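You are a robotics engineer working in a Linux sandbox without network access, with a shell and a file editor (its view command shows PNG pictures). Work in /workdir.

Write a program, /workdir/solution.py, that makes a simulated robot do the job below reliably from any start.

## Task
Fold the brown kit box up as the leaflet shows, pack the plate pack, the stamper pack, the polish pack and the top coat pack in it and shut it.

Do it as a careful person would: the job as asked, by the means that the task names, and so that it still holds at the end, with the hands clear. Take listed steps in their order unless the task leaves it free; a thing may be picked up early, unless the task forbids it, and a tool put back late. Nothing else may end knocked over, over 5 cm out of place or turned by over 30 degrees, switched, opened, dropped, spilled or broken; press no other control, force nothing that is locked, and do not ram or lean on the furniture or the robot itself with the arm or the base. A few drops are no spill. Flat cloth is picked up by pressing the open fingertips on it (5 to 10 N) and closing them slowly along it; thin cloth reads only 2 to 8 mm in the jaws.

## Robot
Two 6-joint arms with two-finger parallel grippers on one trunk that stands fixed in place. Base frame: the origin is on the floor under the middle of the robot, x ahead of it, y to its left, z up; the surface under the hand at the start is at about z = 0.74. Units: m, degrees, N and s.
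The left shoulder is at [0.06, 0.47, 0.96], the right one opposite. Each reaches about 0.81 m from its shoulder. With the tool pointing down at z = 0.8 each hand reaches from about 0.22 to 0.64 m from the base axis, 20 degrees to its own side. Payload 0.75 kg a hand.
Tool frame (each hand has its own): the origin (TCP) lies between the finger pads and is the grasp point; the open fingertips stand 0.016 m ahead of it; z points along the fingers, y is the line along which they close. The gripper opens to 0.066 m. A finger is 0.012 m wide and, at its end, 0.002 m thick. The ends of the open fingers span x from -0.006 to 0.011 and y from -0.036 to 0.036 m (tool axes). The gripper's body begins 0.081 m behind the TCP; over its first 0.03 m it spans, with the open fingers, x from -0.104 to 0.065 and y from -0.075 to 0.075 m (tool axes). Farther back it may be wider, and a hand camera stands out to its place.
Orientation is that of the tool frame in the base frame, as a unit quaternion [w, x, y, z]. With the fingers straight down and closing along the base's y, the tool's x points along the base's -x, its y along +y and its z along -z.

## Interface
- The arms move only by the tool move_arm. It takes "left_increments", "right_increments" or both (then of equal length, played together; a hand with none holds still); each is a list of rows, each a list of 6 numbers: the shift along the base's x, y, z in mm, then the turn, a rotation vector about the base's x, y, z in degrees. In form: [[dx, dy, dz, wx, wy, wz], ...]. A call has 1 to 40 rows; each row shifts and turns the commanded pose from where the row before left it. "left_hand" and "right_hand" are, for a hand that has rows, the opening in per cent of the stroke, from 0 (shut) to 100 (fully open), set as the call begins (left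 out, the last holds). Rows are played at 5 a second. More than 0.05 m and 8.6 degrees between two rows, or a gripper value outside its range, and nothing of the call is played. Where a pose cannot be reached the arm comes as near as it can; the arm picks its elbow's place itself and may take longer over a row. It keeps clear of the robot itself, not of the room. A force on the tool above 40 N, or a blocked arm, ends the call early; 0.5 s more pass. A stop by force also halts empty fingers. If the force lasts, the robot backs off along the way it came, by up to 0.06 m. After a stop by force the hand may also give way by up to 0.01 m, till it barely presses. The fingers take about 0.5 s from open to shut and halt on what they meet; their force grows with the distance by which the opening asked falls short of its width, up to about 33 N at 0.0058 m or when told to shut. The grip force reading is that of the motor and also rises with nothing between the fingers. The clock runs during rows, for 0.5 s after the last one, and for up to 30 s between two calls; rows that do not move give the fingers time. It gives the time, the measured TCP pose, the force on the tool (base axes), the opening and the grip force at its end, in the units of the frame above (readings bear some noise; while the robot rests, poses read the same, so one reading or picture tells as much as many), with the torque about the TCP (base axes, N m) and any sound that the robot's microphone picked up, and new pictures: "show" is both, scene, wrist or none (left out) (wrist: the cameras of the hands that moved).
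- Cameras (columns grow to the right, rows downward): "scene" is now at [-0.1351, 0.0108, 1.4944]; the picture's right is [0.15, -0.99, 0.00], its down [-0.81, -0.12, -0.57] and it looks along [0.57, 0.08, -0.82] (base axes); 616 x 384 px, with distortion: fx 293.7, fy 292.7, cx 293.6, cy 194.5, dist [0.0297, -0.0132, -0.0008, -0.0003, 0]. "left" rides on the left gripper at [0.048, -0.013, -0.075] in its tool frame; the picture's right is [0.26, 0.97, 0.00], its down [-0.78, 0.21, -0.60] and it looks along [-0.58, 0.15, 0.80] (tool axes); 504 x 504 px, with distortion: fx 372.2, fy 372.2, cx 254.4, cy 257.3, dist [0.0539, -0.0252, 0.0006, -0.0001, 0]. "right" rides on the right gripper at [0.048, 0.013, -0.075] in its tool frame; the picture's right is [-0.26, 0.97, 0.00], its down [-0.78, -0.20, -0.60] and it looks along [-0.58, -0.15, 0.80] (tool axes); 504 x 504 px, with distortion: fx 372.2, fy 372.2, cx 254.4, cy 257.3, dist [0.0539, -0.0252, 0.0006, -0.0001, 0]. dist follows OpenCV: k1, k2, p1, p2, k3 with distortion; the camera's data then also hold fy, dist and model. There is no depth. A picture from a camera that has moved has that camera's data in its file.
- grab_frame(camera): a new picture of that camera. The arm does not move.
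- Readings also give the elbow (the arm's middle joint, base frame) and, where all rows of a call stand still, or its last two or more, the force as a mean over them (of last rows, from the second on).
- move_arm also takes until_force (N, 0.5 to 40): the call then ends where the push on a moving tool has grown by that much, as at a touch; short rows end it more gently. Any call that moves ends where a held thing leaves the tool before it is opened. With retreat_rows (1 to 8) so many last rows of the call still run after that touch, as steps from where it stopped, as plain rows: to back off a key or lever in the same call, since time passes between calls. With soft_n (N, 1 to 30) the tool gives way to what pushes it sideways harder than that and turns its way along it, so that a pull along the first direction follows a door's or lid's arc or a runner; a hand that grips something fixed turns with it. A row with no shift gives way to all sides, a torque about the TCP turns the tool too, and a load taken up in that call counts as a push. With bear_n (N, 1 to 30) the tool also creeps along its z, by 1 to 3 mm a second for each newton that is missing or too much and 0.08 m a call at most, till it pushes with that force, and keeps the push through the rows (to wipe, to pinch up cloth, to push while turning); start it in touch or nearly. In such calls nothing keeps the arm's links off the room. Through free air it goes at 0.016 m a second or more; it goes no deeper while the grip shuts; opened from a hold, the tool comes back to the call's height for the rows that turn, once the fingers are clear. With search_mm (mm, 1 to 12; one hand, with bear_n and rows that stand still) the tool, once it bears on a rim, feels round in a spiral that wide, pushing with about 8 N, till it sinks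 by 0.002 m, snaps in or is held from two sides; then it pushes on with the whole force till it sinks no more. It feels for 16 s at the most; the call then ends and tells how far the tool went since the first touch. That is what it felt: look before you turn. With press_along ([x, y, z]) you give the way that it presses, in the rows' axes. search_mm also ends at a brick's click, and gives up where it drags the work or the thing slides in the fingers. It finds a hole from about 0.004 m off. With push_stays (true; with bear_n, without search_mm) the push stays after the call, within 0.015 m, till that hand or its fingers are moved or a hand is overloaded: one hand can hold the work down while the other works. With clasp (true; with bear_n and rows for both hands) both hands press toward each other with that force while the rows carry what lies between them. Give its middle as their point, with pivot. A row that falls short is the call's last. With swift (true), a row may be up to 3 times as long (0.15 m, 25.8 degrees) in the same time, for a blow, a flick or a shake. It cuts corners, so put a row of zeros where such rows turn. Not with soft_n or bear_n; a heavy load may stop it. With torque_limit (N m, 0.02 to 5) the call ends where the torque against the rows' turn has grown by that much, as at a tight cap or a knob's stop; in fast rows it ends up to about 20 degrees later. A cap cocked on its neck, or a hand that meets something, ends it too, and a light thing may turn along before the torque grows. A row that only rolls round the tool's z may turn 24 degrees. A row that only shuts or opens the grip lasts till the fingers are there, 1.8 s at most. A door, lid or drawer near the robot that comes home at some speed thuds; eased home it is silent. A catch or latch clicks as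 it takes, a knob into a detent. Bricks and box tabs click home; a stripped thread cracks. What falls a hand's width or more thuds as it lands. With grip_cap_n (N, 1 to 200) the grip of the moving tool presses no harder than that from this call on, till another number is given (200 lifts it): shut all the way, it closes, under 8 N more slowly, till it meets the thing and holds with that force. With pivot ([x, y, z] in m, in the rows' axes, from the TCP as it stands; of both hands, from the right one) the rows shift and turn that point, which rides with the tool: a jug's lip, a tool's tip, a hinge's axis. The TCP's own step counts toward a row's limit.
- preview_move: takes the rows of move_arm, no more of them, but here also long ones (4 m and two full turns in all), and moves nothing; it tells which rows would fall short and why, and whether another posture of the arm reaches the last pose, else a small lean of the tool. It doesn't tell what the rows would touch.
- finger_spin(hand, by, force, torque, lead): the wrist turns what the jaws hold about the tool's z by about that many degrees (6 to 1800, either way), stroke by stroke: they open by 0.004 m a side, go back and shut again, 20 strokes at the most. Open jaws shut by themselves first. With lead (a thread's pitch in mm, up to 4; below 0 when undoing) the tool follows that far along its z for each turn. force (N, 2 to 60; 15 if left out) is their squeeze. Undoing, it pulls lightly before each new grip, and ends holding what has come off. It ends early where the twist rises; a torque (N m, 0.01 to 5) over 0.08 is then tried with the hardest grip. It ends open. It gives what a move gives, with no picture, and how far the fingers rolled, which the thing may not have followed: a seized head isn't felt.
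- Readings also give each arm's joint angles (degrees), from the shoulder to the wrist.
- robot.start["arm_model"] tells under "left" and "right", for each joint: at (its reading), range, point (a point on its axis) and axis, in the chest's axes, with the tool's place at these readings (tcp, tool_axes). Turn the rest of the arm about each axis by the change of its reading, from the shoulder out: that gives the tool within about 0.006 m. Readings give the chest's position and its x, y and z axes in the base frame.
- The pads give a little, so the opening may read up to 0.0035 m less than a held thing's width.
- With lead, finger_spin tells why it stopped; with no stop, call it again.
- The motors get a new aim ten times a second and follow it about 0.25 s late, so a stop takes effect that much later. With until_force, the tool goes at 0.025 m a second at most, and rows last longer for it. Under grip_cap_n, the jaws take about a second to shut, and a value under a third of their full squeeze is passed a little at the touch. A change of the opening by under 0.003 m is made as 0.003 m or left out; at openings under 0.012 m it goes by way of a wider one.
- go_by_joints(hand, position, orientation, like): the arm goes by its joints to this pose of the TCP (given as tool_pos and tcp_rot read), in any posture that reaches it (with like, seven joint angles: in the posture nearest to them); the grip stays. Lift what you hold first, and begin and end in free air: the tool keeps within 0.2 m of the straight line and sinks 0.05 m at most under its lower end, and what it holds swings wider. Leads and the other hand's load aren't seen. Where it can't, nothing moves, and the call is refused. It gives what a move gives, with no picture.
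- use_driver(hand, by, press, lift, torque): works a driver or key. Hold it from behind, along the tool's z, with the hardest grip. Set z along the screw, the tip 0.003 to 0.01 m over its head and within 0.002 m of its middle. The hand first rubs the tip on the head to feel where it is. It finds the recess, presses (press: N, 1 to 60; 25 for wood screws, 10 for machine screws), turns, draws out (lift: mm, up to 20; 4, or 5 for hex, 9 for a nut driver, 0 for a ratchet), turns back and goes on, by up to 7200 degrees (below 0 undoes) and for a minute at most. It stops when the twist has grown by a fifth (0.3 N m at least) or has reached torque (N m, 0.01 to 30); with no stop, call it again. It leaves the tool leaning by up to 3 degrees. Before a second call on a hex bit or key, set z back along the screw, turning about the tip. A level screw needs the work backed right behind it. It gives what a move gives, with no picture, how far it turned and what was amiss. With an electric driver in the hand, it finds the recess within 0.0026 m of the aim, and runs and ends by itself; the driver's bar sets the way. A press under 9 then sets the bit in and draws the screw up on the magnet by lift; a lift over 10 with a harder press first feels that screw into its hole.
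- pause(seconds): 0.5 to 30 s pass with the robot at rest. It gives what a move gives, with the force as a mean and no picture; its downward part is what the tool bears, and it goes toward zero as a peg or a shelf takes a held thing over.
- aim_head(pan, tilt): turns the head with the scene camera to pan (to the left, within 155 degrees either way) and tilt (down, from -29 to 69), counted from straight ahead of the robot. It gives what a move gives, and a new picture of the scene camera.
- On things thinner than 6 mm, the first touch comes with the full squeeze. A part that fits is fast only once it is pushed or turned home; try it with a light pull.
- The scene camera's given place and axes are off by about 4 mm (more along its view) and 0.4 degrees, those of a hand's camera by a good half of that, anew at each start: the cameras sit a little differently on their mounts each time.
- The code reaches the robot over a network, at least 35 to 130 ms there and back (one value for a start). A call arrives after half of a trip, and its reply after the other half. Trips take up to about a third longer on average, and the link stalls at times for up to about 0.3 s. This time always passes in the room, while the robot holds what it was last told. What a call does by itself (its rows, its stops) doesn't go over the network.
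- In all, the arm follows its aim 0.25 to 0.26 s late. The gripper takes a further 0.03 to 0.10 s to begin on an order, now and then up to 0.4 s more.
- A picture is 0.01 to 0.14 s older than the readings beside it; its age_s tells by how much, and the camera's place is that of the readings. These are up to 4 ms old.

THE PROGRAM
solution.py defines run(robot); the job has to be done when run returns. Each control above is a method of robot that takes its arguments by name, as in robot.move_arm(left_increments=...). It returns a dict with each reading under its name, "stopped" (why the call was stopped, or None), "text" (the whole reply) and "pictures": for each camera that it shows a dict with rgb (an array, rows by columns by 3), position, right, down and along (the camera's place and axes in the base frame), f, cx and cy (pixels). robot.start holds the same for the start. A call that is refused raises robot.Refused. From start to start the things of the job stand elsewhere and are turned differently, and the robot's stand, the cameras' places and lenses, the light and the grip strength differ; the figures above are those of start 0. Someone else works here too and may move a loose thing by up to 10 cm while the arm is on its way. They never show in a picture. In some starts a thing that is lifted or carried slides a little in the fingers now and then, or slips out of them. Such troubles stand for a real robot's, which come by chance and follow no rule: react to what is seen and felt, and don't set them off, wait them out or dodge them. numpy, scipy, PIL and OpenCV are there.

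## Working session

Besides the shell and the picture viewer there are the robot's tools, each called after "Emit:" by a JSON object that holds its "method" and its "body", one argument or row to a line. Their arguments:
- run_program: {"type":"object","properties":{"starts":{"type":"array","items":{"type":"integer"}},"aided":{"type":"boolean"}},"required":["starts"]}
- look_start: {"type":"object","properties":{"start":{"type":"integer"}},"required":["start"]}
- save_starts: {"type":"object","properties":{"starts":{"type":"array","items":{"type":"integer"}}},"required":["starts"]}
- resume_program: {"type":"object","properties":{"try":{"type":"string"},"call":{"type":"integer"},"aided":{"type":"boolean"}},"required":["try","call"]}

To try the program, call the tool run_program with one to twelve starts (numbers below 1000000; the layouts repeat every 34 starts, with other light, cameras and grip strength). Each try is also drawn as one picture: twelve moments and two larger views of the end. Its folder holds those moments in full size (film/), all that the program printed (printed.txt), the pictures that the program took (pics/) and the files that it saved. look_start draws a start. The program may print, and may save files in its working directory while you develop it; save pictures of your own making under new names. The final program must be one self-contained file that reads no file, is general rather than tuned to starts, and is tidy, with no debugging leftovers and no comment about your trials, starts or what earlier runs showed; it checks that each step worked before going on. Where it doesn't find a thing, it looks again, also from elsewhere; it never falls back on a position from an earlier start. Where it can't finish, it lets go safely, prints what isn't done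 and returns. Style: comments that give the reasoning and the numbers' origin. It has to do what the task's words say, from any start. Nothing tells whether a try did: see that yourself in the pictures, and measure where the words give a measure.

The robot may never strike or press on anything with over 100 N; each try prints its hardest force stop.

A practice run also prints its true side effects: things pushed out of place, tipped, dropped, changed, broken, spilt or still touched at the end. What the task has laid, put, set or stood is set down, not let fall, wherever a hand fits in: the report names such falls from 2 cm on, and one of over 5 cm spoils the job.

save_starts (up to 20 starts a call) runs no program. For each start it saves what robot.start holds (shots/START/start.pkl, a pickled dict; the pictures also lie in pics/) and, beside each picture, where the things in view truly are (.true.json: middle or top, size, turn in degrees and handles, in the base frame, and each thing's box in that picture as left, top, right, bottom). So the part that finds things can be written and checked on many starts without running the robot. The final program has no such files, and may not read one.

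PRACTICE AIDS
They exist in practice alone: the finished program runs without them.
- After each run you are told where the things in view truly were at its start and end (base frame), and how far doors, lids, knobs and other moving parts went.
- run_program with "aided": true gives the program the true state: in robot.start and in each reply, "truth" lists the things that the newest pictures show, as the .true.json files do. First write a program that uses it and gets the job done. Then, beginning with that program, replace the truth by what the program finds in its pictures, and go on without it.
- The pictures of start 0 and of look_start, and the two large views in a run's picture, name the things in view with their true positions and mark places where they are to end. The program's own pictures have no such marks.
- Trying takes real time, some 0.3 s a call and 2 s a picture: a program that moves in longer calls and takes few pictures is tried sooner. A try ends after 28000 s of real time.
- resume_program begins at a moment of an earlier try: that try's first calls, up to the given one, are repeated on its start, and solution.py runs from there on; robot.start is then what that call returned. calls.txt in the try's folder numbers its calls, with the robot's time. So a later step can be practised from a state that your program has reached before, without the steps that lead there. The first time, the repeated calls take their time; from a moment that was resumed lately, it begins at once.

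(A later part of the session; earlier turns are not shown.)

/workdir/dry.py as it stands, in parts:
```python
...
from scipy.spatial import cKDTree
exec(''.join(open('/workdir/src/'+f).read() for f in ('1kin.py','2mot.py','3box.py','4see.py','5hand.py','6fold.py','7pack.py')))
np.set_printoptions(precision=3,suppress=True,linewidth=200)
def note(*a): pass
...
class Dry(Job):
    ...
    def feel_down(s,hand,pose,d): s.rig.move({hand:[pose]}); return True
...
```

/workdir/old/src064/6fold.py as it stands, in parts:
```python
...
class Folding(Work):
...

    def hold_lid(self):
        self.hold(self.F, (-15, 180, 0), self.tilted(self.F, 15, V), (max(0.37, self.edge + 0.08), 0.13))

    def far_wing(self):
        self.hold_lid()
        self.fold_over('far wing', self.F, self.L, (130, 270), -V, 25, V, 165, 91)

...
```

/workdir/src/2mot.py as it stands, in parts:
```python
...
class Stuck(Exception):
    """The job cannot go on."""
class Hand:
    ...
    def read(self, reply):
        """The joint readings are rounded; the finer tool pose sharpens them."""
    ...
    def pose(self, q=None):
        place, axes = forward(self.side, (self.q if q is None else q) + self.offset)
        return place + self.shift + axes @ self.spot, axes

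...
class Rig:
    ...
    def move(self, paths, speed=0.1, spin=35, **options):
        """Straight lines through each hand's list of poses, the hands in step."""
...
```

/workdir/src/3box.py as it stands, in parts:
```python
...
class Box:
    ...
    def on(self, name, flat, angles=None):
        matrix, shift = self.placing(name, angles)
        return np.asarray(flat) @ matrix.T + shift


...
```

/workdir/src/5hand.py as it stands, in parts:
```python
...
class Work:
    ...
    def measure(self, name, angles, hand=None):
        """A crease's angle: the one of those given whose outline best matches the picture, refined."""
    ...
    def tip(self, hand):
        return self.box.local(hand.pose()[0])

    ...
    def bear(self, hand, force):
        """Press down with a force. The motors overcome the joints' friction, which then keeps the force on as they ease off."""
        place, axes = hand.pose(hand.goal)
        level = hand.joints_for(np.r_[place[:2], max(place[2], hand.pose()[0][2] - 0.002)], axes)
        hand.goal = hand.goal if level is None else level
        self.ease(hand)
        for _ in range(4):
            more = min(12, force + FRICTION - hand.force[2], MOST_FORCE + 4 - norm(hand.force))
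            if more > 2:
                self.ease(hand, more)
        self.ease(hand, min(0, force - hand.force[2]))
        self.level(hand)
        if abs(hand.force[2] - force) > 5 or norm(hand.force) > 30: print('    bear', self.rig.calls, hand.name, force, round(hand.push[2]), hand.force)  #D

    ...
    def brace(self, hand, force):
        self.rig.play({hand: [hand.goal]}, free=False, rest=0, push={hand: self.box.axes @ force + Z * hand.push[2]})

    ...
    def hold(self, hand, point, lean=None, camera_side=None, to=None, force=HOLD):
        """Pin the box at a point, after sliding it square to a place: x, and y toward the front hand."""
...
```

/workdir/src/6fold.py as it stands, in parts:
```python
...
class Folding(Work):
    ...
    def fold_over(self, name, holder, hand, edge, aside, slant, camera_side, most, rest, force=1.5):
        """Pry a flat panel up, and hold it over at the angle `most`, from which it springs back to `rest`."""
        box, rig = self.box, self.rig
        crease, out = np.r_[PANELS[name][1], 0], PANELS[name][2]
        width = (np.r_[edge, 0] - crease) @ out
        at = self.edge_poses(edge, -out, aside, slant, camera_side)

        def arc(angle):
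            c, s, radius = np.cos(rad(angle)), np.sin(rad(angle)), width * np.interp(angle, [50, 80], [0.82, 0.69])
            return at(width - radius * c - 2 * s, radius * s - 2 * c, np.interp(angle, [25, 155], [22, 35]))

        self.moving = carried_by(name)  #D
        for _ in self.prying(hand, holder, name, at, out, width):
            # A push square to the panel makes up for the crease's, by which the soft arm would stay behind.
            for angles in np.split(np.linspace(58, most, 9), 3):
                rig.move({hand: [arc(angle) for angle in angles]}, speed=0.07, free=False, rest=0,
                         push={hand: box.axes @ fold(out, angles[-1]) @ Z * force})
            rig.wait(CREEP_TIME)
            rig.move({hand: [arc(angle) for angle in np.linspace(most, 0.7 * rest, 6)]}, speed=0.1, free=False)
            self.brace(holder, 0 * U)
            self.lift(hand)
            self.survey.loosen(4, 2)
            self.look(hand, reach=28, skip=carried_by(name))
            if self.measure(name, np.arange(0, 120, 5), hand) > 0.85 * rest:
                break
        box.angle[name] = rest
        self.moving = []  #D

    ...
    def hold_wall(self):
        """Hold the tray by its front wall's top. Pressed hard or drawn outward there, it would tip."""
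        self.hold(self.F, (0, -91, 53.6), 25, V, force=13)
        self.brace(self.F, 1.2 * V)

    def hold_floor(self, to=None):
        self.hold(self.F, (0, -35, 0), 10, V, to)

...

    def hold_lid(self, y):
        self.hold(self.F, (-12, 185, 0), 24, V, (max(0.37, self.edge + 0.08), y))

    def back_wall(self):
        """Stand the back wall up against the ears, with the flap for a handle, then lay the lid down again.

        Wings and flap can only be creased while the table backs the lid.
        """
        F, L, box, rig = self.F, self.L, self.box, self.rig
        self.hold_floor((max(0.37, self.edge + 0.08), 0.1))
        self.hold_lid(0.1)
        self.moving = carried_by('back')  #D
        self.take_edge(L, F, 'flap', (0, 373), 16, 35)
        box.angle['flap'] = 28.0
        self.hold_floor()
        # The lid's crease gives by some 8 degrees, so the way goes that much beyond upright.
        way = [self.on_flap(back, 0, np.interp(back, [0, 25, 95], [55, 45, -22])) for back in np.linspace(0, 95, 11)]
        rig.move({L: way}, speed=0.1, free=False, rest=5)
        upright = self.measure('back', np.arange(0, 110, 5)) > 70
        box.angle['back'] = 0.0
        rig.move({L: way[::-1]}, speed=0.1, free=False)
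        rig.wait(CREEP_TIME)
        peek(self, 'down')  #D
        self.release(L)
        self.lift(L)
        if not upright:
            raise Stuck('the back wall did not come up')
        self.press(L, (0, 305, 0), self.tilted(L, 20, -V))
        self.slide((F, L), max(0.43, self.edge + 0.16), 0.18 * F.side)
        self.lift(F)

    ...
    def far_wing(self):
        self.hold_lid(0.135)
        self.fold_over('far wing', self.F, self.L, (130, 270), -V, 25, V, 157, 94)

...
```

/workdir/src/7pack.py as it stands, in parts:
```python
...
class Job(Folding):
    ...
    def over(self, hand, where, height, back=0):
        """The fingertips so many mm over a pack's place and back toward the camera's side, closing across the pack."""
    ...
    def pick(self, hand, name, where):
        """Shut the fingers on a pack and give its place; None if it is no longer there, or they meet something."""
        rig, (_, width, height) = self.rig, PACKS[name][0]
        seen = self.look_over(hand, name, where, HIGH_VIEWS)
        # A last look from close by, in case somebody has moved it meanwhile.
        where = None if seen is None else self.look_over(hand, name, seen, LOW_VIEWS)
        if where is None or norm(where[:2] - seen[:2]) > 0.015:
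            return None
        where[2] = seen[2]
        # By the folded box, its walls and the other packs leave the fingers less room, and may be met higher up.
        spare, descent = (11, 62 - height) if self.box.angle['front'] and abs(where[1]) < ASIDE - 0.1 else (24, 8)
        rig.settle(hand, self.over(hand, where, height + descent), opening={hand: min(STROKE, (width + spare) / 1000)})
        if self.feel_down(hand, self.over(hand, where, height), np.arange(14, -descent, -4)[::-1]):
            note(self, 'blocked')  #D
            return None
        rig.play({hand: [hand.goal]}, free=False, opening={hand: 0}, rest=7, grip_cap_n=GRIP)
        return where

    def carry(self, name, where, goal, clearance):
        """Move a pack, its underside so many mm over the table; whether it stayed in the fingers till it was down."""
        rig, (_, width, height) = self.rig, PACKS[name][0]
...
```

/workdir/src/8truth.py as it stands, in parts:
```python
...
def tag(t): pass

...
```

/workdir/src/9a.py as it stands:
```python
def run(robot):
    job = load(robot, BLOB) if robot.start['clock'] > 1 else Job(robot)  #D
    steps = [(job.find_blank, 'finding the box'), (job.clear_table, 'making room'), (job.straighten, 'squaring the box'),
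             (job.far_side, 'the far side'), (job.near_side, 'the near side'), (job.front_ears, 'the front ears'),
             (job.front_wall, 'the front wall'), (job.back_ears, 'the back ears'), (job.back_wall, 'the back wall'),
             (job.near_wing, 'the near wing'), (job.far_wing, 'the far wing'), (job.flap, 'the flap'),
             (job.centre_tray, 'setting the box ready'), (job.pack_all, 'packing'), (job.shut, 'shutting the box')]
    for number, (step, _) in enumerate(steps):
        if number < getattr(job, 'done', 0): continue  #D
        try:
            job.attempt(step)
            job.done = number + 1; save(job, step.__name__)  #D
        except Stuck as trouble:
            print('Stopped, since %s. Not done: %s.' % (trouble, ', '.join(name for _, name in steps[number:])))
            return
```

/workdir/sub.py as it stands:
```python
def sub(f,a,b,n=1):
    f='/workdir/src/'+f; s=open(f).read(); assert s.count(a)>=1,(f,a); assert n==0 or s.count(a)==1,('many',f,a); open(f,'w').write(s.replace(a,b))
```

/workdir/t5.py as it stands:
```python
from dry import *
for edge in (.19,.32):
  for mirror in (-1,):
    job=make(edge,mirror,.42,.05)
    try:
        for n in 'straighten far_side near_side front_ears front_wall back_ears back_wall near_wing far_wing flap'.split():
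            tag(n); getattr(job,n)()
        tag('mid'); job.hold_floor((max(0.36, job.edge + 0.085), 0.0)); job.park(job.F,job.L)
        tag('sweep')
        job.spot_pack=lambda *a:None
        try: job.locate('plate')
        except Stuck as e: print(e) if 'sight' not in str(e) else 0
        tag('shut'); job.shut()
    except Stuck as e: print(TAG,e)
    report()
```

```bash
cd /workdir && cat > p1.py <<'E'
from sub import sub
sub('6fold.py','''        """Hold the tray by its front wall's top. Pressed hard or drawn outward there, it would tip."""
        self.hold(self.F, (0, -91, 53.6), 25, V, force=13)
        self.brace(self.F, 1.2 * V)
''','''        """Hold the tray by its front wall's top. Pressed hard or drawn outward there, it would tip."""
        self.hold(self.F, (0, -87.5, 53.6), 25, V, force=13)
        self.brace(self.F, 1.2 * V)
        if self.tip(self.F)[2] < 47:
            raise Stuck('the fingers slid off the front wall')
''')
sub('7pack.py','''        if self.feel_down(hand, self.over(hand, where, height), np.arange(14, -descent, -4)[::-1]):
            note(self, 'blocked')  #D
            return None
''','''        if self.feel_down(hand, self.over(hand, where, height), np.arange(14, -descent, -4)[::-1]):
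            # Well below the pack's top, what the fingers meet is the table that it lies on.
            place, axes = hand.pose()
            note(self, 'blocked %.1f' % (self.tip(hand)[2] - 1000 * where[3] - height))  #D
            if self.tip(hand)[2] > 1000 * where[3] + height - 6:
                return None
            rig.move({hand: [(place + 0.002 * Z, axes)]}, speed=0.03, free=False)
''')
sub('6fold.py','''    def hold_lid(self, y):
        self.hold(self.F, (-12, 185, 0), 24, V, (max(0.37, self.edge + 0.08), y))
''','''    def hold_lid(self):
        self.hold(self.F, (-12, 185, 0), 24, V, (max(0.37, self.edge + 0.08), 0.135))
''')
sub('6fold.py','''        self.hold_floor((max(0.37, self.edge + 0.08), 0.1))
        self.hold_lid(0.1)
''','''        self.hold_floor((max(0.37, self.edge + 0.08), 0.135))
        self.hold_lid()
''')
sub('6fold.py','self.hold_lid(0.135)','self.hold_lid()',0)
sub('6fold.py','[55, 45, -22]','[55, 45, -40]')
E
python3 p1.py; python3 t5.py | grep -oE "(back_wall: [^|]*|.*cannot.*)"; cat dry.py
```

```text
"""Kinematic dry run: reach and clearances.  from dry import *; job=make(edge,mirror); ...; report()"""
import pickle,sys
from scipy.spatial import cKDTree
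exec(''.join(open('/workdir/src/'+f).read() for f in ('1kin.py','2mot.py','3box.py','4see.py','5hand.py','6fold.py','7pack.py')))
np.set_printoptions(precision=3,suppress=True,linewidth=200)
def note(*a): pass
def save(*a): pass
TRUE={}
def peek(*a): pass
def note_pry(*a): pass
def log_pack(*a): pass
LAST={}
def note_pack(*a): pass
def dump(*a): pass
def log_reply(*a): pass
def true_angle(*a): return 0
def blk(x,y,z,s=12):
    g=np.stack(np.meshgrid(*[np.linspace(a,b,max(2,int((b-a)/s)+1)) for a,b in (x,y,z)]),-1).reshape(-1,3); return g
BODY=np.vstack([blk((-45,25),(-78,78),(-108,-75)),blk((-104,-45),(-40,40),(-140,-80)),blk((40,65),(-28,28),(-95,-60)),blk((-30,30),(-30,30),(-210,-108),20)])
def fingers(g):
    o=[]
    for d in np.arange(0,92,5.):
        k=min(d,66)/66
        for s in(1,-1):
            for x in np.linspace(-2.5-32*k,7.5+17*k,4):
                for y in (g/2+.07*d,g/2+2+.42*min(d,70)): o.append((x,s*y,16-d))
    return np.array(o)
def cloud(h,q,g):
    p,R,pts,_=chain(h.side,q); f=fingers(g*1000)
    arm=np.vstack([np.linspace(pts[0],pts[2],12),np.linspace(pts[2],pts[3],12)])
    return p+f/1000@R.T, p+BODY/1000@R.T, arm
LOG={}; WH={}; TAG=['']
def low(k,v):
    d=LOG.setdefault(TAG[0],{})
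    if v<d.get(k,1e9):
        f=sys._getframe(); w=[]
        while f:
            if f.f_code.co_filename=='<string>' and f.f_code.co_name not in('play','move','swing','settle','<listcomp>'): w.append(f.f_code.co_name)
            f=f.f_back
        WH[TAG[0],k]='/'.join(w[:2])
    d[k]=min(d.get(k,1e9),v)
def tag(t): TAG[0]=t
def check(job):
    c={h:cloud(h,h.q,h.gap) for h in job.rig.hands.values()}; a,b=c.values()
    A,B=np.vstack(a[:2]),np.vstack(b[:2]); tA,tB=cKDTree(A),cKDTree(B)
    low('hands',1000*min(tA.query(B)[0].min(),tA.query(b[2])[0].min()-.033,tB.query(a[2])[0].min()-.033,cKDTree(a[2]).query(b[2])[0].min()-.066))
    for h,(f,body,arm) in c.items():
        n='F' if h is job.F else 'L'; P=np.vstack([f,body])
        low('table',1000*(min(body[:,2].min(),arm[:,2].min()-.033)-TABLE))
        d=np.maximum(P[:,0]-.15,P[:,2]-.89); low('deck',1000*d.min())
        s=(np.abs(P[:,1]-.1)<.35)&(P[:,2]<TABLE+.22)
        if s.any(): low('leaflet',1000*(job.edge+.42+.25*(P[s,2]-TABLE)-P[s,0]).min())
        low('J'+n,deg(min((h.q-LOWEST).min(),(HIGHEST-h.q).min())))
        Q=job.box.local(P)
        for name,ang in job.box.angle.items():
            m,sh=job.box.placing(name)
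            if abs(m[2,2])>.99 and sh[2]<5 or name in job.moving: continue
            q=(Q-sh)@m; e=np.maximum((q[:,:2]@HULLS[name][:,:2].T+HULLS[name][:,2]).max(1),0); dd=np.hypot(e,q[:,2]).min()
            if dd<12: low(n+':'+name,dd)
class Dry(Job):
    moving=()
    def look(s,*a,**k): return True
    def find_box(s,*a,**k):
        if s.box.angle['back']>50: s.box.angle['lid']=90
    def slide(s,*a):
        m=s.moving; s.moving=list(PANELS); r=Job.slide(s,*a); s.moving=m; return r
    def pinch(s,h): h.gap=0; return True
    def feel_down(s,hand,pose,d): s.rig.move({hand:[pose]}); return True
    def expect_box(s): pass
    def level(s,h): pass
    def bear(s,h,m=0): pass
    def lid_angle(s): return 90
    def pry(s,hand,at,inward,force,width,top): s.rig.move({hand:[at(-5,0,6),at(0,0,11),at(width-np.sqrt(width**2-top**2),top,20)]})
    def land(s,hand,pose,height,*a,**k): s.rig.move({hand:[(np.r_[pose[0][:2],TABLE+height/1000],pose[1])]}); return height
    def measure(s,name,angles,*a,**k): s.box.angle[name]=s.box.angle[name] if 'ear' in name.split() else {"top":52,"back":80,"lid":20}.get(name,85); return s.box.angle[name]
class DryRig(Rig):
    def play(s,tracks,push=None,opening=None,**k):
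        for h,g in (opening or {}).items(): h.gap=g if k.get("grip_cap_n")!=18 else .0055
        for i in range(len(next(iter(tracks.values())))):
            for h,t in tracks.items():
                if np.abs(t[i]-h.q).max()>rad(25): print('JUMP',TAG[0],h.name,deg(t[i]-h.q))
                h.q=h.goal=h.order=t[i]; h.push=np.array((push or {}).get(h,np.zeros(3)),float)
            check(s.job)
    clicks=property(lambda s:2,lambda s,v:0)
    def wait(s,t): pass
    def picture(s,c): return None
class R0: start=pickle.load(open('/workdir/shots/15/start.pkl','rb'))
def make(edge=.25,mirror=-1,x=.42,y=.1,**angles):
    j=Dry.__new__(Dry); j.pins={}; j.rig=DryRig(R0); j.rig.job=j; j.rig.reply=R0.start; j.edge=edge; j.box=Box(x,y*-mirror,0,mirror); j.survey=Survey(j.rig,j.box)
    j.F,j.L=(j.rig.hands[n] for n in (('left','right') if mirror<0 else ('right','left')))
    for h in j.rig.hands.values(): h.sag=h.sag*0; h.force=np.zeros(3); h.felt=(lambda h=h: h.push)
    j.rest={'side':82,'ear':75}; j.box.angle.update({k.replace('_',' '):v for k,v in angles.items()}); j.park(j.F,j.L); LOG.clear(); return j
def report():
    lim={'hands':40,'table':20,'deck':25,'leaflet':40,'JF':4,'JL':4}
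    print(' | '.join(t+': '+o for t,d in LOG.items() if (o:=' '.join(f'{k}={v:.0f}({WH[t,k]})' for k,v in d.items() if v<lim.get(k,99)))))
    LOG.clear()Traceback (most recent call last):
  File "/workdir/t5.py", line 11, in <module>
    try: job.locate('plate')
         ~~~~~~~~~~^^^^^^^^^
  File "<string>", line 1510, in locate
  File "<string>", line 562, in view
  File "<string>", line 389, in __init__
TypeError: 'NoneType' object is not subscriptable
```

```bash
cd /workdir && python3 - <<'E'
s=open('t5.py').read()
a=s.index("        tag('sweep')"); b=s.index("        tag('shut')")
open('t5.py','w').write(s[:a]+s[b:])
E
python3 t5.py | tr '|' '\n' | cut -c1-260
```

```text
    held [   0.    -172.886    0.921]
far_side: hands=31(fold_over/far_side) 
 near_side: hands=28(fold_over/near_side) F:far side=10(approach/prying) F:far front ear=7(approach/prying) 
 front_wall: F:near front ear=0(seat_tabs/front_wall) F:far front ear=1(seat_tabs/front_wall) 
 back_ears: hands=27(ears/back_ears) F:top=2(press/pin) F:inner=1(press/pin) F:front=2(press/pin) F:far front ear=7(press/pin) F:near front ear=7(press/pin) 
 back_wall: F:top=10(press/pin) F:inner=10(press/pin) 
 near_wing: hands=33(prying/fold_over) 
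 mid: F:top=10(press/pin) F:inner=10(press/pin) 
 shut: table=15(raise_lid/shut) F:front=2(press/pin) F:top=2(press/pin) F:inner=1(press/pin) F:far front ear=7(press/pin) F:near front ear=7(press/pin)
    held [  -0.    -172.886    0.921]
far_side: hands=38(fold_over/far_side) 
 near_side: hands=28(fold_over/near_side) F:far side=10(approach/prying) F:far front ear=7(approach/prying) 
 front_ears: JL=2(press/pin) 
 front_wall: F:near front ear=0(seat_tabs/front_wall) F:far front ear=1(seat_tabs/front_wall) 
 back_ears: hands=27(ears/back_ears) F:top=2(press/pin) F:inner=1(press/pin) F:front=2(press/pin) F:far front ear=7(press/pin) F:near front ear=7(press/pin) 
 back_wall: F:top=10(press/pin) F:inner=10(press/pin) 
 near_wing: hands=33(prying/fold_over) 
 mid: F:top=10(press/pin) F:inner=10(press/pin) 
 shut: table=15(raise_lid/shut) F:front=2(press/pin) F:top=2(press/pin) F:inner=1(press/pin) F:far front ear=7(press/pin) F:near front ear=7(press/pin)
```

```bash
cd /workdir && cat > p2.py <<'E'
from sub import sub
sub('6fold.py','''            if self.measure(name, np.arange(0, 120, 5), hand) > 0.85 * rest:
''','''            # Near upright a panel is seen edge on and reads up to 20 degrees low.
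            if self.measure(name, np.arange(0, 120, 5), hand) > min(0.85 * rest, 70):
''')
sub('7pack.py','''            place, axes = hand.pose()
            note(self, 'blocked %.1f' % (self.tip(hand)[2] - 1000 * where[3] - height))  #D
''','''            note(self, 'blocked %.1f' % (self.tip(hand)[2] - 1000 * where[3] - height))  #D
''')
sub('7pack.py','''            rig.move({hand: [(place + 0.002 * Z, axes)]}, speed=0.03, free=False)
''','''            place, axes = hand.pose(hand.goal)
            rig.move({hand: [(np.r_[place[:2], hand.pose()[0][2] + 0.002], axes)]}, speed=0.03, free=False)
''')
E
python3 p2.py; sh b.sh src/9a.py
cat > final.sh <<'E'
# sh final.sh : the tidy build
cat src/1kin.py src/2mot.py src/3box.py src/4see.py src/5hand.py src/6fold.py src/7pack.py src/9a.py | grep -v '#D$' > solution.py
python3 -m py_compile solution.py; wc -l solution.py
E
```

```text
(no output)
```

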